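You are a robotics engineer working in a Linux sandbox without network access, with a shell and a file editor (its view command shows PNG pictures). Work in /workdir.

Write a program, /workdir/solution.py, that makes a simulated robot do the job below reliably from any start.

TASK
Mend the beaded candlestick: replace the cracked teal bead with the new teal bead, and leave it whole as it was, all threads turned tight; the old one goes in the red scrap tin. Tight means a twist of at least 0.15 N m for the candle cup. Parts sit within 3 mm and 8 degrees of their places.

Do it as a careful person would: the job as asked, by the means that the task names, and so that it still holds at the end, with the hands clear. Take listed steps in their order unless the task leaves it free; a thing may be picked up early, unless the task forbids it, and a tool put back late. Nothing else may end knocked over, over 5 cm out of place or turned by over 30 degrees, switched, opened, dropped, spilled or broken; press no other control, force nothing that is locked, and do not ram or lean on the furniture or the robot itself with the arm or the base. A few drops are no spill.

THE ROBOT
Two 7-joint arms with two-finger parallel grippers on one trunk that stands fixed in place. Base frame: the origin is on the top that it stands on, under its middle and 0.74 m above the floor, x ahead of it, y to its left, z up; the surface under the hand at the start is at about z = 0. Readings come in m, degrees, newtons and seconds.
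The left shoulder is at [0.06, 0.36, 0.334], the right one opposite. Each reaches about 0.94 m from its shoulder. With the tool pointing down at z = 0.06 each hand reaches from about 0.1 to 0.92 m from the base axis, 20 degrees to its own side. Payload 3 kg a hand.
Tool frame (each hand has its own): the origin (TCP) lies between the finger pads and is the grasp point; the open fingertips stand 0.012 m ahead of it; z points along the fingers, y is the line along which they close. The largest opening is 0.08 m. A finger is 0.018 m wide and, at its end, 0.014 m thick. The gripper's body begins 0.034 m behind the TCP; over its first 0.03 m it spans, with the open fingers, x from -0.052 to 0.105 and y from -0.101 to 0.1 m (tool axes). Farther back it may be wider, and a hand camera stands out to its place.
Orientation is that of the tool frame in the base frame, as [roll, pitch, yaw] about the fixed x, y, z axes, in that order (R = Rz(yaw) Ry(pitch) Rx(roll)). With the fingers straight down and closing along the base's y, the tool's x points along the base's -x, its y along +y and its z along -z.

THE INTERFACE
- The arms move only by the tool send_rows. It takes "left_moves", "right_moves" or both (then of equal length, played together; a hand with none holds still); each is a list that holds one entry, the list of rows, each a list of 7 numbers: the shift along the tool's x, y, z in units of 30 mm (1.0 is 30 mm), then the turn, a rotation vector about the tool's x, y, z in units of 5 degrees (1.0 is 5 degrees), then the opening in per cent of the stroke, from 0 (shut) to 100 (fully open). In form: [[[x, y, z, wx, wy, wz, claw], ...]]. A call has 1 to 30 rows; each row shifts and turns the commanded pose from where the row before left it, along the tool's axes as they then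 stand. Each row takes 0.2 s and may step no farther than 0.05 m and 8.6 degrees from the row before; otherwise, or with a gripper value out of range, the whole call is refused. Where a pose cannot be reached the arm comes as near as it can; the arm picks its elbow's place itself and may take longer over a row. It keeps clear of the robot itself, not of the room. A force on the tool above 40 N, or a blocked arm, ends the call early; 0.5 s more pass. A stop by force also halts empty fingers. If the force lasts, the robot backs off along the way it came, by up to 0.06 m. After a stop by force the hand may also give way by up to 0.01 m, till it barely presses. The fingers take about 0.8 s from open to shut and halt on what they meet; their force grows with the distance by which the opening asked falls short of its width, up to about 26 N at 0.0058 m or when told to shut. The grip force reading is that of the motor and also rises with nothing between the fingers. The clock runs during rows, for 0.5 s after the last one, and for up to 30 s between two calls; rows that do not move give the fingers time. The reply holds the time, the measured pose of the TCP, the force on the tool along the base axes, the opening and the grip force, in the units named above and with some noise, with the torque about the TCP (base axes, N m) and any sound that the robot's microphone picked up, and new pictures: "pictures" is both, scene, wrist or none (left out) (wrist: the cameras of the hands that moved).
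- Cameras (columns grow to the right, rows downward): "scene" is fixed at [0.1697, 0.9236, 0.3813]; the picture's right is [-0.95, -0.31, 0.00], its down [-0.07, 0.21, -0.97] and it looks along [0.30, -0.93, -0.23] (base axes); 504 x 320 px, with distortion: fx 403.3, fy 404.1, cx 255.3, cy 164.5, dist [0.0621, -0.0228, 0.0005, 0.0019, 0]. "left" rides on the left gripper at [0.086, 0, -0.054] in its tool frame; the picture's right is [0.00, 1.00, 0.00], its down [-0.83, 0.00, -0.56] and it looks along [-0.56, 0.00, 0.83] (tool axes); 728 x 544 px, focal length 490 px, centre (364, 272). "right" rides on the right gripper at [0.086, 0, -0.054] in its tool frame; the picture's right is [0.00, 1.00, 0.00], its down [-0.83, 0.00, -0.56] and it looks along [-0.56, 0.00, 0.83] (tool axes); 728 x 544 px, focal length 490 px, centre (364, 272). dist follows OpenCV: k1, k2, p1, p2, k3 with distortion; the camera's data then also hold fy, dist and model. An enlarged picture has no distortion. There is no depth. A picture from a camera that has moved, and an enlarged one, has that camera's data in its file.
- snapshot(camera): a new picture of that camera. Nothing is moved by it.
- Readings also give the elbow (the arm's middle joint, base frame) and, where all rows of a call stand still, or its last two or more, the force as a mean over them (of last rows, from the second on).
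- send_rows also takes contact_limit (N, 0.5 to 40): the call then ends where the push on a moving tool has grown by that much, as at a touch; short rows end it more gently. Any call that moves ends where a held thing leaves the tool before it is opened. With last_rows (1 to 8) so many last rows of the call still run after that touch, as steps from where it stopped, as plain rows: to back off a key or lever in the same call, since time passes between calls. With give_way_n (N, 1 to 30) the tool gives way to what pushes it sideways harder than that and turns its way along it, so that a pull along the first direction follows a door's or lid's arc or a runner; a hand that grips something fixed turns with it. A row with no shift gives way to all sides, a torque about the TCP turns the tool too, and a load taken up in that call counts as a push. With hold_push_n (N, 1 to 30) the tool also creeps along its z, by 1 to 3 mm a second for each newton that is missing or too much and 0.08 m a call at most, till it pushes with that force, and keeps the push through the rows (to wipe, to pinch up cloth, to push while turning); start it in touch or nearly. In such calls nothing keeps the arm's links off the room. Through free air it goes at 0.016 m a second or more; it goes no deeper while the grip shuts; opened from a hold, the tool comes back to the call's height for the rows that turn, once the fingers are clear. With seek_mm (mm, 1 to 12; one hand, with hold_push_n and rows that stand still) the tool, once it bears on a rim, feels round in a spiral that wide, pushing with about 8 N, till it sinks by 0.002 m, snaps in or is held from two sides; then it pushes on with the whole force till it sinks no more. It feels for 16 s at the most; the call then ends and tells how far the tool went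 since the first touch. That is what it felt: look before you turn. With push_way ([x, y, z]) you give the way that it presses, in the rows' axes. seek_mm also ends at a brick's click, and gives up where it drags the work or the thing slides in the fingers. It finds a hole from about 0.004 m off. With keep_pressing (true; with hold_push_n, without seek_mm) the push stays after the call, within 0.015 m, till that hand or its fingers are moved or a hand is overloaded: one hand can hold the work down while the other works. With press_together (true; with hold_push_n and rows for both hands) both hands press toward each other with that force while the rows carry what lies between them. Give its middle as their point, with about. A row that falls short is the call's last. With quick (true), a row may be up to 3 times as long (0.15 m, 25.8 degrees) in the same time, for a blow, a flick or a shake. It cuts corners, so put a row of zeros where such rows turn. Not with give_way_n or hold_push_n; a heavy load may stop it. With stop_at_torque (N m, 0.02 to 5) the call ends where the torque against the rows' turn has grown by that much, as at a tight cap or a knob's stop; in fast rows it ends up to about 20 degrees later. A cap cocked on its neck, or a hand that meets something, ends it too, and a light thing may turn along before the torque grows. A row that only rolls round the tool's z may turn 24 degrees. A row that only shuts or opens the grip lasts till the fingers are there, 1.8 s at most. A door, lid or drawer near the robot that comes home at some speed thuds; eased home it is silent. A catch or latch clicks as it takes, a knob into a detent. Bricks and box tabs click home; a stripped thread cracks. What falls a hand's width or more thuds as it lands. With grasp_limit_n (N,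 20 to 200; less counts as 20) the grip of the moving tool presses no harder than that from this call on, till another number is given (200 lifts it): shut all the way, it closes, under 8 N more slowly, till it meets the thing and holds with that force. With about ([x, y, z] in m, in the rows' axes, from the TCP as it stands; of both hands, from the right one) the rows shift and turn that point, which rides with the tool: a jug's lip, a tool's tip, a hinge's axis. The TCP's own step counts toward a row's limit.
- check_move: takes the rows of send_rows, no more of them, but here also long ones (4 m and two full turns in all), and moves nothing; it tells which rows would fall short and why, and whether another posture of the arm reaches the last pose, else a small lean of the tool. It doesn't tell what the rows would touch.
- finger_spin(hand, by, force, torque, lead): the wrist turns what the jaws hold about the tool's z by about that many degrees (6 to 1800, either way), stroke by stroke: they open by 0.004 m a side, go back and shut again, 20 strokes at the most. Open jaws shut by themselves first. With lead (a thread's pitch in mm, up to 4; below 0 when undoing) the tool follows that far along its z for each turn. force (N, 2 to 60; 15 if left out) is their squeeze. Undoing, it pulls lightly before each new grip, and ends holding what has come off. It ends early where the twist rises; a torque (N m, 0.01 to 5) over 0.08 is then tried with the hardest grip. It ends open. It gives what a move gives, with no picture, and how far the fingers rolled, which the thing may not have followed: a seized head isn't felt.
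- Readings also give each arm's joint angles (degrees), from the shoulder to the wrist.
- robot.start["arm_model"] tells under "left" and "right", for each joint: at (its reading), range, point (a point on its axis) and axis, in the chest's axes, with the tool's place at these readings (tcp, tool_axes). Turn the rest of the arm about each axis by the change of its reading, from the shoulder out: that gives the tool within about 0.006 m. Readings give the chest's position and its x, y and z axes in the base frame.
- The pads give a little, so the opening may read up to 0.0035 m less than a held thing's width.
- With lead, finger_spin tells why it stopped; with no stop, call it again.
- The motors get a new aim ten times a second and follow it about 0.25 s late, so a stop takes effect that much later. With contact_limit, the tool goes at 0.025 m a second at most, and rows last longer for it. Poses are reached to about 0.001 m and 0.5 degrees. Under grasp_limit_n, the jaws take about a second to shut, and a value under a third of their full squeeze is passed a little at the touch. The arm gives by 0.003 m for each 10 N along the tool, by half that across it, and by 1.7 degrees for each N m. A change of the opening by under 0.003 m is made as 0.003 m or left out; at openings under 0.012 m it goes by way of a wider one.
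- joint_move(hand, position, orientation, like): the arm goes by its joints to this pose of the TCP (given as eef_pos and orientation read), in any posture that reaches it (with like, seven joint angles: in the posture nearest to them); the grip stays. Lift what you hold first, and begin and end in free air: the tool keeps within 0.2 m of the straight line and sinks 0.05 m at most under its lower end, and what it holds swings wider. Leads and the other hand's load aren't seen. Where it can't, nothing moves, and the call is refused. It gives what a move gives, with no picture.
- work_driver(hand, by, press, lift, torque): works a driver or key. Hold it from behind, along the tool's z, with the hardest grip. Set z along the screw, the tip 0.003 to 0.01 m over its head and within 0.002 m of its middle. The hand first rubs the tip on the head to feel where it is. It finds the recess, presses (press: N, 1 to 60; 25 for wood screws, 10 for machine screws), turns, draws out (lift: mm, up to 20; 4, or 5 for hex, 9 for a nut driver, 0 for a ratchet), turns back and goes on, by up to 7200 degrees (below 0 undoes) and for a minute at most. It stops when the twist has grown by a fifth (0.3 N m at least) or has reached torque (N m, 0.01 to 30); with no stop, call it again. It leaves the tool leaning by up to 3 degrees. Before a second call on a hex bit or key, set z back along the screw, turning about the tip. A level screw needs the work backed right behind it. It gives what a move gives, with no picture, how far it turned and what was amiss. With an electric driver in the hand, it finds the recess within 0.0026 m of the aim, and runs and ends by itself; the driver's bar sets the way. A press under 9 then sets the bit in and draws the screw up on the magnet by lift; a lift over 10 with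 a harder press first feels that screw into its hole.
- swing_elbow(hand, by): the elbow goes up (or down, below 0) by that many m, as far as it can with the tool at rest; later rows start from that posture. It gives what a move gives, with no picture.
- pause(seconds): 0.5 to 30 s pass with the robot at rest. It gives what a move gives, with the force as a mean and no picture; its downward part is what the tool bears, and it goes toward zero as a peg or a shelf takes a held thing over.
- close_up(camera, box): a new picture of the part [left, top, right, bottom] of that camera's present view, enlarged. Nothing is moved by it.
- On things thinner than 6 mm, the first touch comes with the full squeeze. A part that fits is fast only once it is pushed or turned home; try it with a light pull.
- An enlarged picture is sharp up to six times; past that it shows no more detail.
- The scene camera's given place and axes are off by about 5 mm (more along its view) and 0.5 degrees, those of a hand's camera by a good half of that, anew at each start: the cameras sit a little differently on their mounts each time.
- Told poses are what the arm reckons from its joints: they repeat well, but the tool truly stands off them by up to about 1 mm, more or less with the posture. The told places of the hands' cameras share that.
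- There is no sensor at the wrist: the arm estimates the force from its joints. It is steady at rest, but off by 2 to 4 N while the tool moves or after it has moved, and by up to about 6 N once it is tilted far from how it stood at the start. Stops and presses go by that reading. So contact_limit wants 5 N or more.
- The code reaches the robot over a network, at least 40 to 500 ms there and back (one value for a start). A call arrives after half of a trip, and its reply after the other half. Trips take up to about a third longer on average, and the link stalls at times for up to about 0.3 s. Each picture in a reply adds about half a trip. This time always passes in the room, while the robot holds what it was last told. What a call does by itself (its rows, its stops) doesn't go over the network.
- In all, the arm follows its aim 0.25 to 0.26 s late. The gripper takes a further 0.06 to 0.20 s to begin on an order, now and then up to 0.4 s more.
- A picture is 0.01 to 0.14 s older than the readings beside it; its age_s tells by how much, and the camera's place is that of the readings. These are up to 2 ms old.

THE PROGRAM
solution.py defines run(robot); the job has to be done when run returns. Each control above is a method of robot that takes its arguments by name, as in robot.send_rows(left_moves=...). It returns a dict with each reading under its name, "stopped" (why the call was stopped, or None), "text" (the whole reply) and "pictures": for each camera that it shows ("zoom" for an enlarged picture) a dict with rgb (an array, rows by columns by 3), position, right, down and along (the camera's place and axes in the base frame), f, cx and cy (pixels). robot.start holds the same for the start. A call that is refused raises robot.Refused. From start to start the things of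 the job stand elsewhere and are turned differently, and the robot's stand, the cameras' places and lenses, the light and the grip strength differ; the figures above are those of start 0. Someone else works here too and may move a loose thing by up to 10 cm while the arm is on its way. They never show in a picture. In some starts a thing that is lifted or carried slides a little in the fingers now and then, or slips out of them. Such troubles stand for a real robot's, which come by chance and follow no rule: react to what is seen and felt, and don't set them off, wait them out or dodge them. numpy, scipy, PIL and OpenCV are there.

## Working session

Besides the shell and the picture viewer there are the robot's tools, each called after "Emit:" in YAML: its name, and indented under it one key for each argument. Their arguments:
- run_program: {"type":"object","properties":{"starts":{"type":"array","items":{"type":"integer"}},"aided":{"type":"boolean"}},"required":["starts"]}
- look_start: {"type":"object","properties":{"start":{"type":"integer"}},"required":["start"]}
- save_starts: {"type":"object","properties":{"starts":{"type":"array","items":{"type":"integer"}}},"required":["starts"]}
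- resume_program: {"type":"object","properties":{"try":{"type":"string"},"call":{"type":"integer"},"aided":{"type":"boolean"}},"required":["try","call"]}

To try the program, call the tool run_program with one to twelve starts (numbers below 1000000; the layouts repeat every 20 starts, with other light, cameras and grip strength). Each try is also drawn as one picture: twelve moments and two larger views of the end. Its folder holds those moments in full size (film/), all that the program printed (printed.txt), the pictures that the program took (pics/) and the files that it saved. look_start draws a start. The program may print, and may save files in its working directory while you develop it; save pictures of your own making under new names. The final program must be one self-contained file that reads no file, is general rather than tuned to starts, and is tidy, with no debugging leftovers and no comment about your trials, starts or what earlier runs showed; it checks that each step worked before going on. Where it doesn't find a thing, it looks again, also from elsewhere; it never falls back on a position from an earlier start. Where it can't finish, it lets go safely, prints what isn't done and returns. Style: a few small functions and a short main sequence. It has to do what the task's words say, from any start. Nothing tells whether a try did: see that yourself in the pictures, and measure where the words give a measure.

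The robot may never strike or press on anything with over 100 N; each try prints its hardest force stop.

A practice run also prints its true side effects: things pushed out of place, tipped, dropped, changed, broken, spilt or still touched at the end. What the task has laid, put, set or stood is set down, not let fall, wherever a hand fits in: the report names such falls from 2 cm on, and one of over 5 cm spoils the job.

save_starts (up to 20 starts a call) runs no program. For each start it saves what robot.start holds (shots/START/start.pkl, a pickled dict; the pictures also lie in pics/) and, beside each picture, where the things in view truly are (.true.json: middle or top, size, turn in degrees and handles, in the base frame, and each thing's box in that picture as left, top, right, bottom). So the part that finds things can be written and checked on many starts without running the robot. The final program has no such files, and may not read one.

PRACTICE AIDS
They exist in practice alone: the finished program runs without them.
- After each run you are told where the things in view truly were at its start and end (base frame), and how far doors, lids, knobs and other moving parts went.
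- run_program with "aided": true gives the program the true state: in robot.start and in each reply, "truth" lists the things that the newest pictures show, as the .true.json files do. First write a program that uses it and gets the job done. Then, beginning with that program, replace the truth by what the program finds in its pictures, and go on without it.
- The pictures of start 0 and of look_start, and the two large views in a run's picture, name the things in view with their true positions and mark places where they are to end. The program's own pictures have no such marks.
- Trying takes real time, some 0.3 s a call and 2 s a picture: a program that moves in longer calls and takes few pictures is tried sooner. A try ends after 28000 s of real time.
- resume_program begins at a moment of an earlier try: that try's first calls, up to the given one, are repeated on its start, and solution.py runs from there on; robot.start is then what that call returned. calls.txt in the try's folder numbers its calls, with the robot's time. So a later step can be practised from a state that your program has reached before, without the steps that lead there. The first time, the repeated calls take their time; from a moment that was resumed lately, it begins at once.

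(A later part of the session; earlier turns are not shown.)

Emit:
run_program:
  starts: [112,114,116,119,104,110,117,106,100,101,103,105]
  aided: true

```text
start 112: the program ran to its end; ended at 926 s after 483 calls; force stops 0; side effects: none; picture: runs/034_start112/film.png
truly, at the start (base frame, m): candlestick foot middle [0.215, -0.008, 0.093], turned -93.0 degrees; large white bead middle [0.215, -0.008, 0.064], turned -93.0 degrees; new teal bead middle [0.236, 0.256, 0.03], turned -91.0 degrees; drip pan middle [0.215, -0.008, 0.161], turned -93.0 degrees; candle cup middle [0.215, -0.008, 0.183], turned -93.0 degrees; cracked teal bead middle [0.215, -0.008, 0.1], turned -93.0 degrees; scrap tin top [0.307, 0.148, 0.016], turned 91.0 degrees; candlestick leaflet middle [0.503, 0.015, 0.133], turned -90.0 degrees; red scrap tin middle [0.307, 0.148, 0.026], turned 91.0 degrees
truly, at the end (base frame, m): candlestick foot middle [0.214, -0.009, 0.093], turned -110.0 degrees; large white bead middle [0.215, -0.009, 0.064], turned -111.0 degrees; new teal bead middle [0.215, -0.009, 0.1], turned -20.0 degrees; drip pan middle [0.215, -0.009, 0.161], turned -103.0 degrees; candle cup middle [0.214, -0.009, 0.183], turned 129.0 degrees; cracked teal bead middle [0.308, 0.15, 0.037], turned 42.0 degrees; scrap tin top [0.307, 0.149, 0.016], turned 91.0 degrees
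The candlestick is mended.

start 114: the program ran to its end; ended at 859 s after 459 calls; force stops 0; side effects: none; picture: runs/034_start114/film.png
truly, at the start (base frame, m): candlestick foot middle [0.156, 0.1, 0.093], turned -119.0 degrees; large white bead middle [0.156, 0.1, 0.064], turned -119.0 degrees; new teal bead middle [0.188, 0.174, 0.03], turned -91.0 degrees; brass spacer middle [0.156, 0.1, 0.123], turned -119.0 degrees; large orange bead middle [0.156, 0.1, 0.142], turned -119.0 degrees; drip pan middle [0.156, 0.1, 0.161], turned -119.0 degrees; candle cup middle [0.156, 0.1, 0.183], turned -119.0 degrees; cracked teal bead middle [0.156, 0.1, 0.1], turned -119.0 degrees; scrap tin top [0.271, -0.072, 0.016], turned 13.0 degrees; candlestick leaflet middle [0.477, 0.061, 0.133], turned -89.0 degrees
truly, at the end (base frame, m): candlestick foot middle [0.16, 0.099, 0.093], turned -124.0 degrees; large white bead middle [0.16, 0.099, 0.064], turned -124.0 degrees; new teal bead middle [0.159, 0.098, 0.1], turned -109.0 degrees; brass spacer middle [0.159, 0.098, 0.123], turned -126.0 degrees; large orange bead middle [0.159, 0.098, 0.142], turned -131.0 degrees; drip pan middle [0.159, 0.099, 0.161], turned -103.0 degrees; candle cup middle [0.16, 0.099, 0.183], turned 134.0 degrees; cracked teal bead middle [0.274, -0.073, 0.037], turned -31.0 degrees; scrap tin top [0.271, -0.072, 0.016], turned 13.0 degrees
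The candlestick is mended.

start 116: the program ran to its end; ended at 910 s after 492 calls; force stops 0; side effects: none; picture: runs/034_start116/film.png
truly, at the start (base frame, m): candlestick foot middle [0.285, 0.174, 0.093], turned -105.0 degrees; brass spacer middle [0.285, 0.174, 0.041], turned -105.0 degrees; large white bead middle [0.285, 0.174, 0.064], turned -105.0 degrees; new teal bead middle [0.33, 0.262, 0.03], turned -98.0 degrees; brass spacer middle [0.285, 0.174, 0.123], turned -105.0 degrees; large orange bead middle [0.285, 0.174, 0.142], turned -105.0 degrees; drip pan middle [0.285, 0.174, 0.161], turned -105.0 degrees; candle cup middle [0.285, 0.174, 0.183], turned -105.0 degrees; cracked teal bead middle [0.285, 0.174, 0.1], turned -105.0 degrees; candlestick leaflet middle [0.626, 0.024, 0.133], turned -90.0 degrees; repair board middle [0.325, 0.09, 0.012], turned -98.0 degrees; red scrap tin middle [0.334, -0.123, 0.026], turned -98.0 degrees
truly, at the end (base frame, m): candlestick foot middle [0.288, 0.169, 0.093], turned -116.0 degrees; brass spacer middle [0.288, 0.169, 0.041], turned -117.0 degrees; large white bead middle [0.288, 0.169, 0.064], turned -117.0 degrees; new teal bead middle [0.289, 0.169, 0.1], turned 35.0 degrees; brass spacer middle [0.289, 0.168, 0.123], turned -121.0 degrees; large orange bead middle [0.288, 0.168, 0.142], turned 66.0 degrees; drip pan middle [0.288, 0.168, 0.161], turned -118.0 degrees; candle cup middle [0.288, 0.169, 0.183], turned 158.0 degrees; cracked teal bead middle [0.334, -0.124, 0.037], turned -147.0 degrees; scrap tin top [0.334, -0.123, 0.016], turned -98.0 degrees
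The candlestick is mended.

start 119: the program ran to its end; ended at 1120 s after 563 calls; force stops 0; side effects: none; picture: runs/034_start119/film.png
truly, at the start (base frame, m): candlestick foot middle [0.278, 0.194, 0.093], turned -124.0 degrees; brass spacer middle [0.278, 0.194, 0.041], turned -124.0 degrees; large white bead middle [0.278, 0.194, 0.064], turned -124.0 degrees; new teal bead middle [0.271, 0.304, 0.03], turned -93.0 degrees; brass spacer middle [0.278, 0.194, 0.123], turned -124.0 degrees; large orange bead middle [0.278, 0.194, 0.142], turned -124.0 degrees; drip pan middle [0.278, 0.194, 0.161], turned -124.0 degrees; candle cup middle [0.278, 0.194, 0.183], turned -124.0 degrees; cracked teal bead middle [0.278, 0.194, 0.1], turned -124.0 degrees; candlestick leaflet middle [0.565, 0.119, 0.133], turned -92.0 degrees; red scrap tin middle [0.312, -0.079, 0.026], turned -93.0 degrees
truly, at the end (base frame, m): candlestick foot middle [0.276, 0.193, 0.093], turned -131.0 degrees; brass spacer middle [0.276, 0.193, 0.041], turned -131.0 degrees; large white bead middle [0.276, 0.193, 0.064], turned -131.0 degrees; new teal bead middle [0.276, 0.193, 0.1], turned -52.0 degrees; brass spacer middle [0.276, 0.194, 0.123], turned -137.0 degrees; large orange bead middle [0.276, 0.193, 0.142], turned -127.0 degrees; drip pan middle [0.276, 0.193, 0.161], turned -127.0 degrees; candle cup middle [0.276, 0.193, 0.183], turned 131.0 degrees; cracked teal bead middle [0.312, -0.078, 0.037], turned -142.0 degrees; scrap tin top [0.312, -0.078, 0.016], turned -93.0 degrees
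Looking again: there is no good grip on the new bead.
Looking again: there is no good grip on the new bead.
The candlestick is mended.

start 104: the program ran to its end; ended at 1001 s after 495 calls; force stops 0; side effects: none; picture: runs/034_start104/film.png
truly, at the start (base frame, m): candlestick foot middle [0.405, 0.243, 0.093], turned -77.0 degrees; brass spacer middle [0.405, 0.243, 0.041], turned -77.0 degrees; large white bead middle [0.405, 0.243, 0.064], turned -77.0 degrees; new teal bead middle [0.331, 0.335, 0.03], turned -94.0 degrees; brass spacer middle [0.405, 0.243, 0.123], turned -77.0 degrees; large orange bead middle [0.405, 0.243, 0.142], turned -77.0 degrees; drip pan middle [0.405, 0.243, 0.161], turned -77.0 degrees; candle cup middle [0.405, 0.243, 0.183], turned -77.0 degrees; cracked teal bead middle [0.405, 0.243, 0.1], turned -77.0 degrees; scrap tin top [0.349, 0.102, 0.016], turned -111.0 degrees; candlestick leaflet middle [0.609, 0.173, 0.133], turned -89.0 degrees; red scrap tin middle [0.349, 0.102, 0.026], turned -111.0 degrees; repair board middle [0.339, 0.164, 0.012], turned -94.0 degrees
truly, at the end (base frame, m): candlestick foot middle [0.406, 0.241, 0.093], turned -80.0 degrees; brass spacer middle [0.406, 0.241, 0.041], turned -80.0 degrees; large white bead middle [0.406, 0.241, 0.064], turned -80.0 degrees; new teal bead middle [0.405, 0.241, 0.1], turned 0.0 degrees; brass spacer middle [0.406, 0.241, 0.123], turned -79.0 degrees; large orange bead middle [0.406, 0.24, 0.142], turned -78.0 degrees; drip pan middle [0.406, 0.24, 0.161], turned -87.0 degrees; candle cup middle [0.406, 0.241, 0.183], turned -180.0 degrees; cracked teal bead middle [0.35, 0.103, 0.037], turned -111.0 degrees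; scrap tin top [0.349, 0.102, 0.016], turned -111.0 degrees
The candlestick is mended.

start 110: the program ran to its end; ended at 1077 s after 546 calls; force stops 0; side effects: none; picture: runs/034_start110/film.png
truly, at the start (base frame, m): candlestick foot middle [0.354, 0.244, 0.093], turned -55.0 degrees; brass spacer middle [0.354, 0.244, 0.041], turned -55.0 degrees; large white bead middle [0.354, 0.244, 0.064], turned -55.0 degrees; new teal bead middle [0.274, 0.292, 0.03], turned -88.0 degrees; brass spacer middle [0.354, 0.244, 0.123], turned -55.0 degrees; large orange bead middle [0.354, 0.244, 0.142], turned -55.0 degrees; drip pan middle [0.354, 0.244, 0.161], turned -55.0 degrees; candle cup middle [0.354, 0.244, 0.183], turned -55.0 degrees; cracked teal bead middle [0.354, 0.244, 0.1], turned -55.0 degrees; candlestick leaflet middle [0.571, 0.207, 0.133], turned -92.0 degrees
truly, at the end (base frame, m): candlestick foot middle [0.357, 0.241, 0.093], turned -62.0 degrees; brass spacer middle [0.358, 0.241, 0.041], turned -62.0 degrees; large white bead middle [0.358, 0.241, 0.064], turned -62.0 degrees; new teal bead middle [0.358, 0.242, 0.1], turned -23.0 degrees; brass spacer middle [0.358, 0.241, 0.123], turned -57.0 degrees; large orange bead middle [0.358, 0.241, 0.142], turned 43.0 degrees; drip pan middle [0.358, 0.241, 0.161], turned -65.0 degrees; candle cup middle [0.357, 0.241, 0.183], turned 179.0 degrees; cracked teal bead middle [0.27, 0.062, 0.037], turned 124.0 degrees; scrap tin top [0.271, 0.065, 0.016], turned 111.0 degrees
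Looking again: the part slipped from the fingers.
The candlestick is mended.

start 117: the program ran to its end; ended at 895 s after 473 calls; force stops 0; side effects: none; picture: runs/034_start117/film.png
truly, at the start (base frame, m): candlestick foot middle [0.323, 0.127, 0.093], turned -100.0 degrees; brass spacer middle [0.323, 0.127, 0.041], turned -100.0 degrees; large white bead middle [0.323, 0.127, 0.064], turned -100.0 degrees; new teal bead middle [0.231, 0.221, 0.03], turned -88.0 degrees; brass spacer middle [0.323, 0.127, 0.123], turned -100.0 degrees; large orange bead middle [0.323, 0.127, 0.142], turned -100.0 degrees; drip pan middle [0.323, 0.127, 0.161], turned -100.0 degrees; candle cup middle [0.323, 0.127, 0.183], turned -100.0 degrees; cracked teal bead middle [0.323, 0.127, 0.1], turned -100.0 degrees; scrap tin top [0.281, -0.031, 0.016], turned 145.0 degrees; candlestick leaflet middle [0.526, 0.074, 0.133], turned -88.0 degrees; red scrap tin middle [0.281, -0.031, 0.026], turned 145.0 degrees
truly, at the end (base frame, m): candlestick foot middle [0.319, 0.124, 0.093], turned -111.0 degrees; brass spacer middle [0.319, 0.124, 0.041], turned -112.0 degrees; large white bead middle [0.319, 0.124, 0.064], turned -112.0 degrees; new teal bead middle [0.319, 0.124, 0.1], turned -56.0 degrees; brass spacer middle [0.319, 0.124, 0.123], turned -114.0 degrees; large orange bead middle [0.319, 0.124, 0.142], turned -105.0 degrees; drip pan middle [0.319, 0.124, 0.161], turned 92.0 degrees; candle cup middle [0.319, 0.124, 0.183], turned 123.0 degrees; cracked teal bead middle [0.28, -0.032, 0.037], turned -136.0 degrees; scrap tin top [0.281, -0.031, 0.016], turned 145.0 degrees
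The candlestick is mended.

start 106: the program ran to its end; ended at 1130 s after 515 calls; force stops 0; side effects: none; picture: runs/034_start106/film.png
truly, at the start (base frame, m): candlestick foot middle [0.267, 0.227, 0.093], turned -108.0 degrees; brass spacer middle [0.267, 0.227, 0.041], turned -108.0 degrees; large white bead middle [0.267, 0.227, 0.064], turned -108.0 degrees; new teal bead middle [0.289, 0.352, 0.03], turned -94.0 degrees; brass spacer middle [0.267, 0.227, 0.123], turned -108.0 degrees; large orange bead middle [0.267, 0.227, 0.142], turned -108.0 degrees; drip pan middle [0.267, 0.227, 0.161], turned -108.0 degrees; candle cup middle [0.267, 0.227, 0.183], turned -108.0 degrees; cracked teal bead middle [0.267, 0.227, 0.1], turned -108.0 degrees; scrap tin top [0.325, -0.031, 0.016], turned -94.0 degrees; candlestick leaflet middle [0.568, 0.18, 0.133], turned -88.0 degrees; red scrap tin middle [0.325, -0.031, 0.026], turned -94.0 degrees; repair board middle [0.298, 0.181, 0.012], turned -94.0 degrees
truly, at the end (base frame, m): candlestick foot middle [0.265, 0.224, 0.093], turned -125.0 degrees; brass spacer middle [0.265, 0.225, 0.041], turned -125.0 degrees; large white bead middle [0.265, 0.225, 0.064], turned -125.0 degrees; new teal bead middle [0.264, 0.225, 0.1], turned -41.0 degrees; brass spacer middle [0.264, 0.225, 0.123], turned -85.0 degrees; large orange bead middle [0.264, 0.224, 0.142], turned -157.0 degrees; drip pan middle [0.264, 0.225, 0.161], turned -122.0 degrees; candle cup middle [0.265, 0.224, 0.183], turned 146.0 degrees; cracked teal bead middle [0.325, -0.03, 0.037], turned -119.0 degrees; scrap tin top [0.325, -0.03, 0.016], turned -94.0 degrees
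Looking again: the part slipped from the fingers.
The candlestick is mended.

start 100: the program ran to its end; ended at 862 s after 466 calls; force stops 0; side effects: none; picture: runs/034_start100/film.png
truly, at the start (base frame, m): candlestick foot middle [0.336, 0.146, 0.093], turned -118.0 degrees; brass spacer middle [0.336, 0.146, 0.041], turned -118.0 degrees; large white bead middle [0.336, 0.146, 0.064], turned -118.0 degrees; new teal bead middle [0.32, 0.331, 0.03], turned -97.0 degrees; brass spacer middle [0.336, 0.146, 0.123], turned -118.0 degrees; large orange bead middle [0.336, 0.146, 0.142], turned -118.0 degrees; drip pan middle [0.336, 0.146, 0.161], turned -118.0 degrees; candle cup middle [0.336, 0.146, 0.183], turned -118.0 degrees; cracked teal bead middle [0.336, 0.146, 0.1], turned -118.0 degrees; scrap tin top [0.336, -0.054, 0.016], turned -97.0 degrees; candlestick leaflet middle [0.618, 0.148, 0.133], turned -91.0 degrees; red scrap tin middle [0.336, -0.054, 0.026], turned -97.0 degrees
truly, at the end (base frame, m): candlestick foot middle [0.335, 0.148, 0.093], turned -121.0 degrees; brass spacer middle [0.335, 0.148, 0.041], turned -121.0 degrees; large white bead middle [0.335, 0.148, 0.064], turned -121.0 degrees; new teal bead middle [0.335, 0.149, 0.1], turned 20.0 degrees; brass spacer middle [0.335, 0.148, 0.123], turned -118.0 degrees; large orange bead middle [0.335, 0.148, 0.142], turned -77.0 degrees; drip pan middle [0.335, 0.148, 0.161], turned -125.0 degrees; candle cup middle [0.335, 0.148, 0.183], turned 125.0 degrees; cracked teal bead middle [0.334, -0.053, 0.037], turned 139.0 degrees; scrap tin top [0.336, -0.053, 0.016], turned -97.0 degrees
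The candlestick is mended.

start 101: the program ran to its end; ended at 839 s after 444 calls; force stops 0; side effects: none; picture: runs/034_start101/film.png
truly, at the start (base frame, m): candlestick foot middle [0.323, -0.018, 0.093], turned -113.0 degrees; brass spacer middle [0.323, -0.018, 0.041], turned -113.0 degrees; large white bead middle [0.323, -0.018, 0.064], turned -113.0 degrees; new teal bead middle [0.317, 0.182, 0.03], turned -92.0 degrees; brass spacer middle [0.323, -0.018, 0.123], turned -113.0 degrees; large orange bead middle [0.323, -0.018, 0.142], turned -113.0 degrees; drip pan middle [0.323, -0.018, 0.161], turned -113.0 degrees; candle cup middle [0.323, -0.018, 0.183], turned -113.0 degrees; cracked teal bead middle [0.323, -0.018, 0.1], turned -113.0 degrees; scrap tin top [0.364, -0.2, 0.016], turned -92.0 degrees; candlestick leaflet middle [0.593, 0.015, 0.133], turned -87.0 degrees; red scrap tin middle [0.364, -0.2, 0.026], turned -92.0 degrees
truly, at the end (base frame, m): candlestick foot middle [0.329, -0.017, 0.093], turned -128.0 degrees; brass spacer middle [0.329, -0.017, 0.041], turned -128.0 degrees; large white bead middle [0.329, -0.017, 0.064], turned -128.0 degrees; new teal bead middle [0.33, -0.018, 0.1], turned 125.0 degrees; brass spacer middle [0.33, -0.018, 0.123], turned -139.0 degrees; large orange bead middle [0.33, -0.018, 0.142], turned -127.0 degrees; drip pan middle [0.33, -0.018, 0.161], turned -143.0 degrees; candle cup middle [0.329, -0.017, 0.183], turned 143.0 degrees; cracked teal bead middle [0.365, -0.197, 0.037], turned -178.0 degrees; scrap tin top [0.364, -0.2, 0.016], turned -92.0 degrees
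The candlestick is mended.

start 103: the program ran to its end; ended at 988 s after 516 calls; force stops 0; side effects: none; picture: runs/034_start103/film.png
truly, at the start (base frame, m): candlestick foot middle [0.289, 0.11, 0.093], turned -86.0 degrees; brass spacer middle [0.289, 0.11, 0.041], turned -86.0 degrees; large white bead middle [0.289, 0.11, 0.064], turned -86.0 degrees; new teal bead middle [0.322, 0.226, 0.03], turned -87.0 degrees; brass spacer middle [0.289, 0.11, 0.123], turned -86.0 degrees; large orange bead middle [0.289, 0.11, 0.142], turned -86.0 degrees; drip pan middle [0.289, 0.11, 0.161], turned -86.0 degrees; candle cup middle [0.289, 0.11, 0.183], turned -86.0 degrees; cracked teal bead middle [0.289, 0.11, 0.1], turned -86.0 degrees; scrap tin top [0.383, -0.02, 0.016], turned -33.0 degrees; candlestick leaflet middle [0.622, 0.062, 0.133], turned -90.0 degrees; red scrap tin middle [0.383, -0.02, 0.026], turned -33.0 degrees; repair board middle [0.35, 0.057, 0.012], turned -87.0 degrees
truly, at the end (base frame, m): candlestick foot middle [0.287, 0.109, 0.093], turned -62.0 degrees; brass spacer middle [0.287, 0.109, 0.041], turned -62.0 degrees; large white bead middle [0.287, 0.109, 0.064], turned -62.0 degrees; new teal bead middle [0.287, 0.109, 0.1], turned -11.0 degrees; brass spacer middle [0.287, 0.11, 0.123], turned -63.0 degrees; large orange bead middle [0.287, 0.109, 0.142], turned 173.0 degrees; drip pan middle [0.287, 0.109, 0.161], turned -59.0 degrees; candle cup middle [0.287, 0.109, 0.183], turned 159.0 degrees; cracked teal bead middle [0.383, -0.022, 0.037], turned -78.0 degrees; scrap tin top [0.382, -0.02, 0.016], turned -33.0 degrees
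Looking again: the orange bead is not where it was.
The candlestick is mended.

start 105: the program ran to its end; ended at 846 s after 432 calls; force stops 0; side effects: none; picture: runs/034_start105/film.png
truly, at the start (base frame, m): candlestick foot middle [0.263, 0.116, 0.093], turned -88.0 degrees; brass spacer middle [0.263, 0.116, 0.041], turned -88.0 degrees; large white bead middle [0.263, 0.116, 0.064], turned -88.0 degrees; new teal bead middle [0.284, 0.265, 0.03], turned -91.0 degrees; brass spacer middle [0.263, 0.116, 0.123], turned -88.0 degrees; large orange bead middle [0.263, 0.116, 0.142], turned -88.0 degrees; drip pan middle [0.263, 0.116, 0.161], turned -88.0 degrees; candle cup middle [0.263, 0.116, 0.183], turned -88.0 degrees; cracked teal bead middle [0.263, 0.116, 0.1], turned -88.0 degrees; candlestick leaflet middle [0.552, 0.127, 0.133], turned -90.0 degrees; red scrap tin middle [0.337, -0.116, 0.026], turned -91.0 degrees; repair board middle [0.301, 0.095, 0.012], turned -91.0 degrees
truly, at the end (base frame, m): candlestick foot middle [0.261, 0.118, 0.093], turned -92.0 degrees; brass spacer middle [0.261, 0.118, 0.041], turned -92.0 degrees; large white bead middle [0.261, 0.118, 0.064], turned -93.0 degrees; new teal bead middle [0.261, 0.118, 0.1], turned 1.0 degrees; brass spacer middle [0.261, 0.118, 0.123], turned -91.0 degrees; large orange bead middle [0.261, 0.118, 0.142], turned -93.0 degrees; drip pan middle [0.261, 0.118, 0.161], turned -85.0 degrees; candle cup middle [0.261, 0.118, 0.183], turned 122.0 degrees; cracked teal bead middle [0.338, -0.113, 0.037], turned -145.0 degrees; scrap tin top [0.337, -0.115, 0.016], turned -91.0 degrees
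The candlestick is mended.
```

```bash
cd /workdir/dev; ls; cat build.sh; wc -l p*.py
```

```text
base.py
build.sh
dbg.py
e1.py
e2.py
e3.py
e4.py
e5.py
e6.py
e7.py
e8.py
e9.py
ed.py
eye_truth.py
f.sh
final.py
job1.py
kin.py
layouts.py
logs.py
motion.py
old
old2
p1_things.py
p2_arm.py
p3_sight.py
p4_job.py
plan2.py
plantest.py
reach.py
rec.py
t1.py
t10.py
t11.py
t12.py
t13.py
t14.py
t15.py
t16.py
t17.py
t18.py
t19.py
t2.py
t20.py
t21.py
t22.py
t23.py
t24.py
t25.py
t26.py
t27.py
t28.py
t29.py
t3.py
t4.py
t5.py
t6.py
t7.py
t8.py
t9.py
tw.py
v0.py
vt.py
wrap.py
x1.py
x2.py
x3.py
x4.py
x5.py
x6.py
x7.py
x8.py
x9.py
x9a.py
#!/bin/bash
# build.sh final | debug [experiment.py]
cd /workdir/dev
cat p1_things.py p2_arm.py p3_sight.py p4_job.py > final.py
if [ "$1" = final ]; then cp final.py ../solution.py; else cat final.py wrap.py $2 > ../solution.py; fi
python3 -c "import ast;ast.parse(open('/workdir/solution.py').read())"; wc -l final.py
  131 p1_things.py
  332 p2_arm.py
  170 p3_sight.py
  454 p4_job.py
   22 plan2.py
   22 plantest.py
 1131 total
```

```bash
cd /workdir/dev; cat p1_things.py p2_arm.py
```

```text
"""Mends the beaded candlestick with the right arm and its hand camera.

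The cup is unscrewed, the parts over the cracked bead are parked on the repair board, the cracked bead is laid in
the tin, the new bead and the parked parts go back on the rod, and the cup is screwed tight.
Lengths are in metres, angles in degrees. A thing's place is the middle of its underside.
"""
from copy import copy
from dataclasses import dataclass
from itertools import chain, islice, product

import cv2
import numpy as np
from scipy.optimize import least_squares
from scipy.spatial.transform import Rotation as Rot

UP = np.array([0.0, 0.0, 1.0])
SHOULDER = np.array([0.06, -0.36, 0.334])
BOARD = (0.58, 0.26)    # size of the repair board
MAT_Z = 0.012
TIN_FLOOR = 0.016
ROD_TOP = 0.175
PITCH = 0.00125         # of the cup's thread
THREAD = 0.007          # how far the cup rises till it is free
TIGHT = 0.165           # twist in N m
STANDING = 15           # a part that leans by less stands on its end
TRAVEL_Z = 0.245        # here the TCP clears the candlestick, whatever it holds
LOOKOUTS = [(0.34, 0.09, 0.53), (0.34, -0.1, 0.53), (0.3, 0.22, 0.48), (0.26, -0.02, 0.5), (0.32, -0.28, 0.53)]
SWINGS = np.arange(-135, 196, 15)      # headings of the hand, counted from the way to the shoulder
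CALIBRATION = (0.02, 0.02, 0, 0, 0, 0, 0.003, 0.003, 0.003, 0.3, 0.3, 0.3)     # doubt in the pose and the mount
REST = ((0, 0, 0), (0, 0, 0))
HUES = {'brass': 75, 'orange': 42, 'red': -4, 'teal': 188}


class Surprise(Exception):
    """Something is not as expected: look again and try anew."""


class Trouble(Exception):
    """The job cannot be finished."""


def flat(heading):
    return np.stack([np.cos(np.radians(heading)), np.sin(np.radians(heading)), 0.0 * heading], -1)


def unit(v):
    return v / np.linalg.norm(v, axis=-1, keepdims=True)


def turned(*profile):
    """Points on a turned shape, from pairs of height and radius in millimetres."""
    return np.concatenate([flat(np.arange(0, 360, 4)) * r + UP * z for z, r in profile]) / 1000


def bead(radius, height, end_radius):
    z = np.linspace(-1, 1, 25)
    return turned(*zip((z + 1) * height / 2, np.sqrt(radius ** 2 - z ** 2 * (radius ** 2 - end_radius ** 2))))


def tray(length, width, corner, height):
    rings = turned((1, corner - 3), (5, corner), (height, corner))
    return rings + np.sign(rings) * (length / 2 - corner, width / 2 - corner, 0) / 1000


@dataclass(frozen=True, eq=False)
class Thing:
    name: str
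    colour: str
    pieces: tuple       # convex clouds of points whose outline shows the colour
    radius: float
    height: float
    waist: float        # height at which it is sought and held
    plain: tuple = ()   # further pieces, of another or no clear colour
    seat: float = 0     # height of its underside on the rod
    tilt: float = 0     # lean of the hand that lets the rod pass the palm


STICK = Thing('candlestick', 'brass', (turned((1, 45), (7, 45), (8.5, 43.5), (24, 13)),), 0.045, 0.024, 0.007,
              plain=(bead(21, 36, 7) + UP * 0.034, turned((0, 4), (163, 4))))       # the white bead and the rod
TIN = Thing('scrap tin', 'red', (tray(110, 90, 14, 28),), 0.055, 0.028, 0.028)
CUP = Thing('candle cup', 'brass', (turned((35, 15.5), (38, 15.5)), turned((0, 9), (13, 9))), 0.0155, 0.038, 0.024,
            plain=(turned((13, 13), (14, 14), (35, 14)),), seat=0.164)
PAN = Thing('drip pan', 'brass', (turned((1.2, 26), (3, 29), (11, 29)),), 0.029, 0.011, 0.007, seat=0.156)
ORANGE = Thing('orange bead', 'orange', (bead(16.8, 28, 9),), 0.017, 0.028, 0.014, seat=0.128)
SPACER = Thing('brass spacer', 'brass', (turned((0, 11.5), (1.5, 13), (8.5, 13), (10, 11.5)),), 0.013, 0.01, 0.005,
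               seat=0.118, tilt=48)
OLD = Thing('cracked bead', 'teal', (bead(23.5, 36, 7),), 0.024, 0.036, 0.0185, seat=0.082, tilt=53)
NEW = Thing('new bead', 'teal', (bead(23.5, 36, 7),), 0.024, 0.036, 0.0185, seat=0.082, tilt=53)
BEADS = (ORANGE, OLD, NEW)


def solids_of(thing, stack=(), fallen=False):
    """Its convex pieces, each with the colour that its outline shows; for the candlestick, with those of the stack."""
    solids = [(thing.colour, piece) for piece in thing.pieces]
    solids += [(thing.colour if fallen else None, piece) for piece in thing.plain]      # upright walls mirror the mat
    if thing is STICK:
        solids += [(colour, piece + UP * (part.seat - MAT_Z)) for part in stack for colour, piece in solids_of(part)]
    return solids


def posed(points, pose):
    """A pose is a place and a rotation vector."""
    return points @ Rot.from_rotvec(pose[3:6], degrees=True).as_matrix().T + pose[:3]


def shape_of(part, pose):
    return posed(np.concatenate(part.pieces + part.plain), pose)


def upright(point, z):
    return np.r_[point[:2], z, 0, 0, 0]


def leaning(part, lean, toward=0):
    """The pose in which the part leans so, with its middle at the origin."""
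    pose = np.r_[0, 0, 0, flat(toward + 90) * lean]
    return np.r_[posed(-UP * part.height / 2, pose), pose[3:]]


def lean_of(part, pose):
    """How far the part is from standing, and the heading toward which its top points."""
    axis = posed(UP, pose) - pose[:3]
    if axis[2] < 0 and part not in (CUP, PAN):      # the others may stand on either end
        axis = -axis
    return np.degrees(np.arccos(np.clip(axis[2], -1, 1))), np.degrees(np.arctan2(axis[1], axis[0]))


def within(points, pose, size):
    """Whether the points lie in the rectangle of that pose and size."""
    local = (points - pose[:3]) @ flat(pose[5] + np.array([0, 90])).T
    return (np.abs(local) < np.divide(size, 2)).all(-1)


def tool_axes(heading, tilt):
    """Fingers down and the camera toward `heading`, then the fingers swung that way by `tilt`."""
    return Rot.from_euler('ZY', [heading, -tilt], degrees=True).as_matrix() @ np.diag([1.0, -1.0, -1.0])


def homeward(p):
    """The heading from p to the shoulder: the wrist is at ease with the camera on that side."""
    return 180 + np.degrees(np.arctan2(p[..., 1] - SHOULDER[1], p[..., 0] - SHOULDER[0]))


def at_height(point, z):
    return np.r_[point[:2], z]


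def finger_drop(tilt):
    """How far the fingertips reach below the TCP."""
    return 0.012 * np.cos(np.radians(tilt)) + 0.009 * abs(np.sin(np.radians(tilt)))


def grip_point(part, pose, heading, tilt):
    """Where the TCP holds the part, the fingertips staying above its lowest point."""
    point = posed(UP * part.waist, pose) - 0.004 * tool_axes(heading, tilt)[:, 2]
    return at_height(point, max(point[2], shape_of(part, pose)[:, 2].min() + finger_drop(tilt) + 0.0008))


class Arm:
    """One arm. Moves are planned from the measured place, so each takes out the error of the last."""

    def __init__(self, robot, name):
        self.robot, self.name = robot, name
        self.width = 0.08
        self.note(robot.start)
        self.aim_axes = self.axes

    def note(self, reply):
        self.reply = reply
        self.pos = np.array(reply[self.name + '_eef_pos'])
        self.axes = Rot.from_euler('xyz', reply[self.name + '_orientation'], degrees=True).as_matrix()
        self.joints = reply[self.name + '_joint angles']
        self.opening = reply[self.name + '_opening']
        self.force = np.array(reply[self.name + '_force'])
        self.twist = reply[self.name + '_wrist_torque'][2]
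        about = homeward(self.pos) - self.joints[6]
        self.heading = about + (np.degrees(np.arctan2(self.axes[0, 1], -self.axes[1, 1])) - about + 180) % 360 - 180
        self.tilt = np.degrees(np.arcsin(self.axes[2, 0]))

    def send(self, steps, **options):
        """Plays steps given as (shift, turn) in the tool's axes; tells whether they ran to their end."""
        for i in range(0, len(steps), 30):
            shifts, turns = np.array(steps[i:i + 30], float).transpose(1, 0, 2)
            rows = np.c_[shifts / 0.03, turns / 5, np.full(len(turns), min(self.width / 0.0008, 100))]
            self.note(self.robot.send_rows(**{self.name + '_moves': [rows.tolist()]}, **options))
            if self.reply['stopped'] or 'out of reach' in self.reply['text']:
                if turns.any() or "row's line" not in self.reply['text']:
                    self.aim_axes = self.axes
                if 'left the tool' in self.reply['text']:
                    raise Surprise('the part slipped from the fingers')
                return False
            for turn in Rot.from_rotvec(turns, degrees=True).as_matrix():
                self.aim_axes = self.aim_axes @ turn
        return True

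    def through(self, *stops, step=0.045):
        """Moves through stops given as (position, heading, tilt)."""
        steps, pos, axes = [], self.pos, self.aim_axes
        here = np.r_[pos, self.heading, self.tilt]
        for stop in stops:
            there = np.hstack(stop)
            count = int(max(np.linalg.norm((there - here)[:3]) / step, np.hypot(*(there - here)[3:]) / 7.5)) + 1
            for point in np.linspace(here, there, count + 1)[1:]:
                new_axes = tool_axes(*point[3:])
                steps.append((axes.T @ (point[:3] - pos), Rot.from_matrix(axes.T @ new_axes).as_rotvec(degrees=True)))
                pos, axes = point[:3], new_axes
            here = there
        return self.send(steps + [REST] * 3)

    def along(self, points, **options):
        """One row to each point, without turning."""
        return self.send([(shift, (0, 0, 0)) for shift in np.diff([self.pos, *points], axis=0) @ self.aim_axes], **options)

    def to(self, pos, step=0.025):
        return self.along([*np.linspace(self.pos, pos, int(np.linalg.norm(pos - self.pos) / step) + 2)[1:], pos, pos])

    def lower(self, point, gentle=()):
        """Straight down to the point or to a touch, slowly near the `gentle` heights."""
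        heights = [max(self.pos[2], point[2] + 0.001)]
        while heights[-1] > point[2]:
            slow = any(abs(heights[-1] - z) < 0.007 for z in gentle)
            heights.append(max(heights[-1] - (0.0013 if slow else 0.005), point[2]))
        return self.along([at_height(point, z) for z in heights], contact_limit=7)

    def sink(self, point, leeway, gentle):
        """As lower, but a touch above the leeway has to be felt twice. Gives the height reached."""
        if not self.lower(point, gentle) and self.pos[2] > point[2] + leeway:
            self.to(self.pos + UP * 0.004)
            self.lower(point, gentle)
        return self.pos[2]

    def repose(self, joints):
        """Takes the posture nearest to these joint angles, the hand ending as it stands."""
        try:
            self.note(self.robot.joint_move(hand=self.name, position=self.pos.tolist(), like=joints,
                                            orientation=self.reply[self.name + '_orientation']))
            self.aim_axes = self.axes
        except self.robot.Refused:
            pass        # the posture that it has will do

    def rise(self):
        if self.pos[2] < TRAVEL_Z - 0.005:
            self.to(at_height(self.pos, TRAVEL_Z))

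    def untwist(self):
        """Sets a twisted shoulder straight, in free air."""
        if abs(self.joints[2]) > 60:
            self.rise()
            self.through((np.array([0.33, 0.05, 0.33]), 235, 0))
            self.repose([55, 0, 0, 115, 0, 60, 0])

    def travel(self, pos, heading, tilt=0, by_way_of=()):
        """Up, then across at a safe height."""
        self.rise()
        halfway = (self.heading + heading) / 2, (self.tilt + tilt) / 2
        return self.through(*[(point, *halfway) for point in by_way_of], (pos, heading, tilt))

    def grip(self, width, rows=1, **options):
        self.width = width
        return self.send([REST] * rows, **options)

    def gripping(self):
        return self.opening > self.width + 0.002

    def twirl(self, down, turn, rest=0):
        """Turns the upright hand clockwise on its way down, then rests for some rows."""
        count = int(np.clip(abs(turn) / 5, 1, 10))
        return self.send([((0, 0, down / count), (0, 0, turn / count))] * count + [REST] * rest)

    def press(self, depth):
        """Presses down on what is held, then gives way to the sideways force that this makes."""
        free = self.force
        return self.twirl(depth, 0, rest=2) and self.along([self.pos + at_height(self.force - free, 0) * 0.0003])

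    def fingers(self):
        """Two boxes round the fingers, in the tool's axes."""
        box = np.array(list(product((-0.012, 0.012), self.opening / 2 + np.array([-0.002, 0.04]), (-0.034, 0.013))))
        return [box, box * (1, -1, 1)]


def arm_spheres(tcp, heading, tilt, opening):
    """Forearm (the first twelve), hand and camera as spheres (x, y, z, radius) for n poses; the last is the wrist."""
    body = [(x, y, z, 0.012) for x in (-0.02, 0.02) for y in np.linspace(-0.092, 0.092, 9) for z in (-0.046, -0.067, -0.088)]
    fingers = [(0, side * (opening / 2 + out), z, radius) for side in (-1, 1)
               for out, z, radius in ((0.005, 0.002, 0.012), (0.012, -0.02, 0.015))]
    body += [(-0.04, y, z, 0.015) for y in (-0.012, 0.012) for z in (-0.066, -0.085)]
    rest = [(0.095, 0, -0.065, 0.025), (0.06, 0, -0.08, 0.015), (0.045, 0.045, -0.125, 0.03), (0.045, -0.045, -0.125, 0.03),
            (0, 0, -0.13, 0.05), (0, 0, -0.25, 0.055), (0, 0, -0.207, 0.06)]
    local = np.array(body + fingers + rest)
    axes = Rot.from_euler('z', np.reshape(heading, (-1, 1)), degrees=True).as_matrix() @ tool_axes(0, tilt)
    hand = tcp[:, None] + local[:, :3] @ axes.transpose(0, 2, 1)
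    wrist, along, forearm = hand[:, -1], axes[:, :, 2], []
    for lean in (-0.17, 0, 0.17):       # the arm picks its elbow's place itself
        to_elbow = unit(0.55 * (SHOULDER - wrist) + 0.22 * UP + lean * unit(np.cross(UP, SHOULDER - wrist)))
        side = unit(np.cross(along, to_elbow))
        joint = wrist + 0.088 * np.cross(side, along)
        forearm += [joint + across * side + back * to_elbow for across in (0, 0.08) for back in (0, 0.09)]
    centres = np.concatenate([np.stack(forearm, 1), hand], 1)
    radii = np.broadcast_to(np.r_[np.full(len(forearm), 0.055), local[:, 3]], centres.shape[:2])
    return np.dstack([centres, radii])


def gap(spheres, posts):
    """The least room between spheres (..., n, 4) and upright cylinders (x, y, radius, top)."""
    room = np.full(spheres.shape[:-2], np.inf)
    for x, y, radius, top in posts:
        beside = np.hypot(spheres[..., 0] - x, spheres[..., 1] - y) - radius - spheres[..., 3]
        above = spheres[..., 2] - spheres[..., 3] - top
        room = np.minimum(room, np.maximum(beside, 2 * above).min(-1))
    return room


def open_width(part):
    return min(2 * part.radius + 0.02, 0.08)


def righting(part, lean, askew, tilt):
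    """What a grip is worth on a part that leans `askew` of the hand's heading: a cost, and the grips that follow it.

    A standing part is best held with the tilt that the rod asks for. A fallen one is stood up by tilting the hand,
    one on its head in two goes. If the hand cannot tilt so far, the part is only moved and gripped anew.
    """
    if lean < STANDING:
        return 400 * (tilt != part.tilt) + abs(tilt) / 10, [(0, tilt)]
    tilts, ahead = np.arange(-27, 61), flat(askew)[0]
    left = np.degrees(np.arccos(np.clip(flat(tilts - tilt) @ (flat(lean) * (1, ahead, 0)), -1, 1)))
    if left.min() < (100 if lean > 135 else 45 if part in (PAN, SPACER) else 18):
        return left.min() % 90 + abs(tilt) / 10, [(0, tilts[np.argmin(left)])]
    turn = (askew + 90) % 180 - 90
    return 300 + abs(turn) + abs(tilt), [(0, tilt), (turn * (lean < 135), -25 if ahead > 0 or lean > 135 else 50)]


class Bench:
    """What is known about where things stand, and where that leaves room for the hand."""

    ROBOT = [(0.06, 0.36, 0.12, 0.7), (0.06, -0.36, 0.11, 0.7), (0.0, 0.0, 0.04, 1.0), (0.02, 0.0, 0.07, 0.12)]

    def __init__(self):
        self.board = self.peg = None
        self.at = {}        # poses of the things that stand on their own
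        self.stack = [OLD, SPACER, ORANGE, PAN, CUP]
        self.shunned = []   # headings of the hand with which the present step has failed

    def in_tin(self, point):
        return TIN in self.at and within(point[..., :3], self.at[TIN], (0.1, 0.08))

    def floor(self, thing, point):
        if thing is not TIN and self.in_tin(point):
            return TIN_FLOOR
        return MAT_Z if within(point[:3], self.board, BOARD) else 0.0

    def in_front(self, point):
        """Whether the point lies between the robot and the leaflet, whose drawings look like the parts."""
        return 0.1 < point[0] < self.board[0] + 0.19 and abs(point[1] - self.board[1]) < 0.45

    def clouds(self, without=()):
        """The shapes of all that is known, with room for what lies in the tin and for the loosened cup."""
        return [posed(cloud, pose) + UP * more for thing, pose in self.at.items() if thing not in without
                for _, cloud in solids_of(thing, self.stack) for more in {0, {TIN: 0.015, STICK: THREAD}.get(thing, 0)}]

    def posts(self, without=()):
        """All that stands in the hand's way, as upright cylinders."""
        posts = [] if self.peg is None else [(*self.peg[:2], 0.004, 0.028)]
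        for thing, pose in self.at.items():
            if thing in without:
                continue
            if thing is STICK:
                shape = [(0.046, 0.021), (0.033, 0.029), (0.022, 0.082), (0.005, ROD_TOP)]
                shape += [(part.radius, part.seat + part.height) for part in self.stack]
            elif thing is TIN:
                shape = [(0.068, 0.04), (0.045, 0.06)]
            else:
                cloud = shape_of(thing, pose)
                pose = (cloud.min(0) + cloud.max(0)) / 2
                shape = [(np.linalg.norm((cloud - pose)[:, :2], axis=1).max(), cloud[:, 2].max())]
            posts += [(*pose[:2], *entry) for entry in shape]
        return posts

    def grid(self, step, margin):
        """Points all over the mat, and how far each is from its edge."""
        half = np.divide(BOARD, 2)
        local = np.array(list(product(*[np.linspace(-h, h, int(2 * h / step) + 1) for h in half - margin], [0])))
        return posed(local, self.board), (half - np.abs(local[:, :2])).min(1)

    def rate(self, tcp, heading, tilt, opening, posts):
        """How good the poses are, about in metres of room; below zero they collide or are out of reach."""
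        spheres = arm_spheres(tcp, heading, tilt, opening)
        leaflet = self.board[0] + 0.155 + 0.5 * spheres[..., 2]       # it leans back behind the board
        to_leaflet = (0.89 * (leaflet - spheres[..., 0]) - spheres[..., 3]).min(-1)
        room = np.min([gap(spheres, posts), gap(spheres[:, 12:], self.ROBOT), to_leaflet], 0)
        wrist = spheres[:, -1, :3] - SHOULDER
        spans = np.linalg.norm([wrist, wrist + np.outer(TRAVEL_Z - tcp[:, 2], UP)], axis=2)
        reach = np.minimum(0.785 - spans.max(0), spans.min(0) - 0.35)
        swing, (lowest, highest) = heading - homeward(tcp), (-137, 137) if tilt > 30 else (-97, 200)
        strain = ((swing - 15) / 120) ** 2 + 100 * ((swing < lowest) | (swing > highest))
        rating = np.minimum(np.minimum(room, 0.025), reach / 2) + 0.05 * np.minimum(room, 0.06) - 0.002 * strain
        for failed in self.shunned:
            rating = np.where(np.abs(heading - failed) < 20, np.minimum(0.4 * rating, rating) - 0.002, rating)
        return rating

    def best_headings(self, part, points, grips, posts):
        """The best heading of the hand for the part at each point, and its rating. Grips are pairs of turn and tilt."""
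        headings, ratings = homeward(points)[:, None] + SWINGS, []
        for turn, tilt in grips:
            height = min(grip_point(part, np.zeros(6), 0, tilt)[2], part.radius + 0.003)
            tcp = np.repeat(points + UP * height, len(SWINGS), 0)
            ratings.append(self.rate(tcp, headings.ravel() + turn, tilt, open_width(part), posts))
        rating = np.min(ratings, 0).reshape(headings.shape)
        best = np.arange(len(points)), np.argmax(rating, 1)
        return headings[best], rating[best]

    def heading_for(self, part, point, grips, without=()):
        return self.best_headings(part, point[None, :3], grips, self.posts([part, *without]))[0][0]

    def grip_for(self, part):
        """Heading and tilt of the hand for picking up the part, and the grips for setting it down again."""
        pose, posts, options = self.at[part], self.posts([part]), []
        if self.floor(part, pose) < MAT_Z:
            posts += [(*point[:2], 0.01, MAT_Z) for point in self.grid(0.015, 0.008)[0] if np.linalg.norm(point - pose[:3]) < 0.15]
        lean, toward = lean_of(part, pose)
        headings = homeward(pose) + (toward - homeward(pose)) % 15 + SWINGS
        for tilt in (part.tilt, 0, 25, -15, -25, 50):
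            points = np.array([grip_point(part, pose, heading, tilt) for heading in headings])
            for heading, rating in zip(headings, self.rate(points, headings, tilt, open_width(part), posts)):
                cost, grips = righting(part, lean, toward - heading, tilt)
                options.append((min(rating, 0.008) + 0.01 * rating - 2e-5 * cost, heading, tilt, grips))
        return max(options)[1:]

    def spot_for(self, part, grips, following=()):
        """A free spot on the mat for these grips; it leaves room for the new bead and for the parts that follow."""
        posts, hands = self.posts([part, *following]), []
        grid, to_edge = self.grid(0.015, 0.035)

        def hand_at(item, spot):
            others = [post for post in posts if np.hypot(*(post[:2] - spot[:2])) > 0.005]
            heading = self.best_headings(item, spot[None], [(0, item.tilt)], others)[0][0]
            point = grip_point(item, upright(spot, spot[2]), heading, item.tilt)
            return arm_spheres(point[None], heading, item.tilt, open_width(item))[0]

        if NEW in self.at:
            hands.append(hand_at(NEW, self.at[NEW][:3]))
        for item in [*following, part]:
            room = gap(np.c_[grid, np.full(len(grid), item.radius)][:, None], posts) - 0.008
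            room = np.minimum(room, to_edge - 0.005 - item.radius)
            for hand in hands:
                room = np.minimum(room, [gap(hand, [(*s[:2], item.radius, MAT_Z + item.height)]) - 0.005 for s in grid])
            free = room > min(0, room.max() - 0.005)
            spots, rating = grid[free], room[free] + 0.005
            for needed in (grips if item is part else [(0, 0)], [(0, item.tilt)]):
                rating = np.minimum(rating, self.best_headings(item, spots, needed, posts)[1])
            spot = spots[np.argmax(rating - 0.01 * np.linalg.norm(spots - self.at[STICK][:3], axis=1))]
            hands.append(hand_at(item, spot))
            posts.append((*spot[:2], item.radius, MAT_Z + item.height))
        return spot

    def round_tin(self, start, end):
        """A waypoint, where one is needed, that keeps a carried part from passing over the tin."""
        tin, way = self.at[TIN][:2], (end - start)[:2]
        along = (tin - start[:2]) @ way / max(way @ way, 1e-6)
        if not 0.1 < along < 0.9 or np.linalg.norm(start[:2] + along * way - tin) > 0.1:
            return []
        sides = [at_height(tin + side * 0.115 * unit(way)[::-1] * (1, -1), TRAVEL_Z) for side in (-1, 1)]
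        return [min(sides, key=lambda point: abs(point[0] - max(self.board[0], 0.28)))]
```

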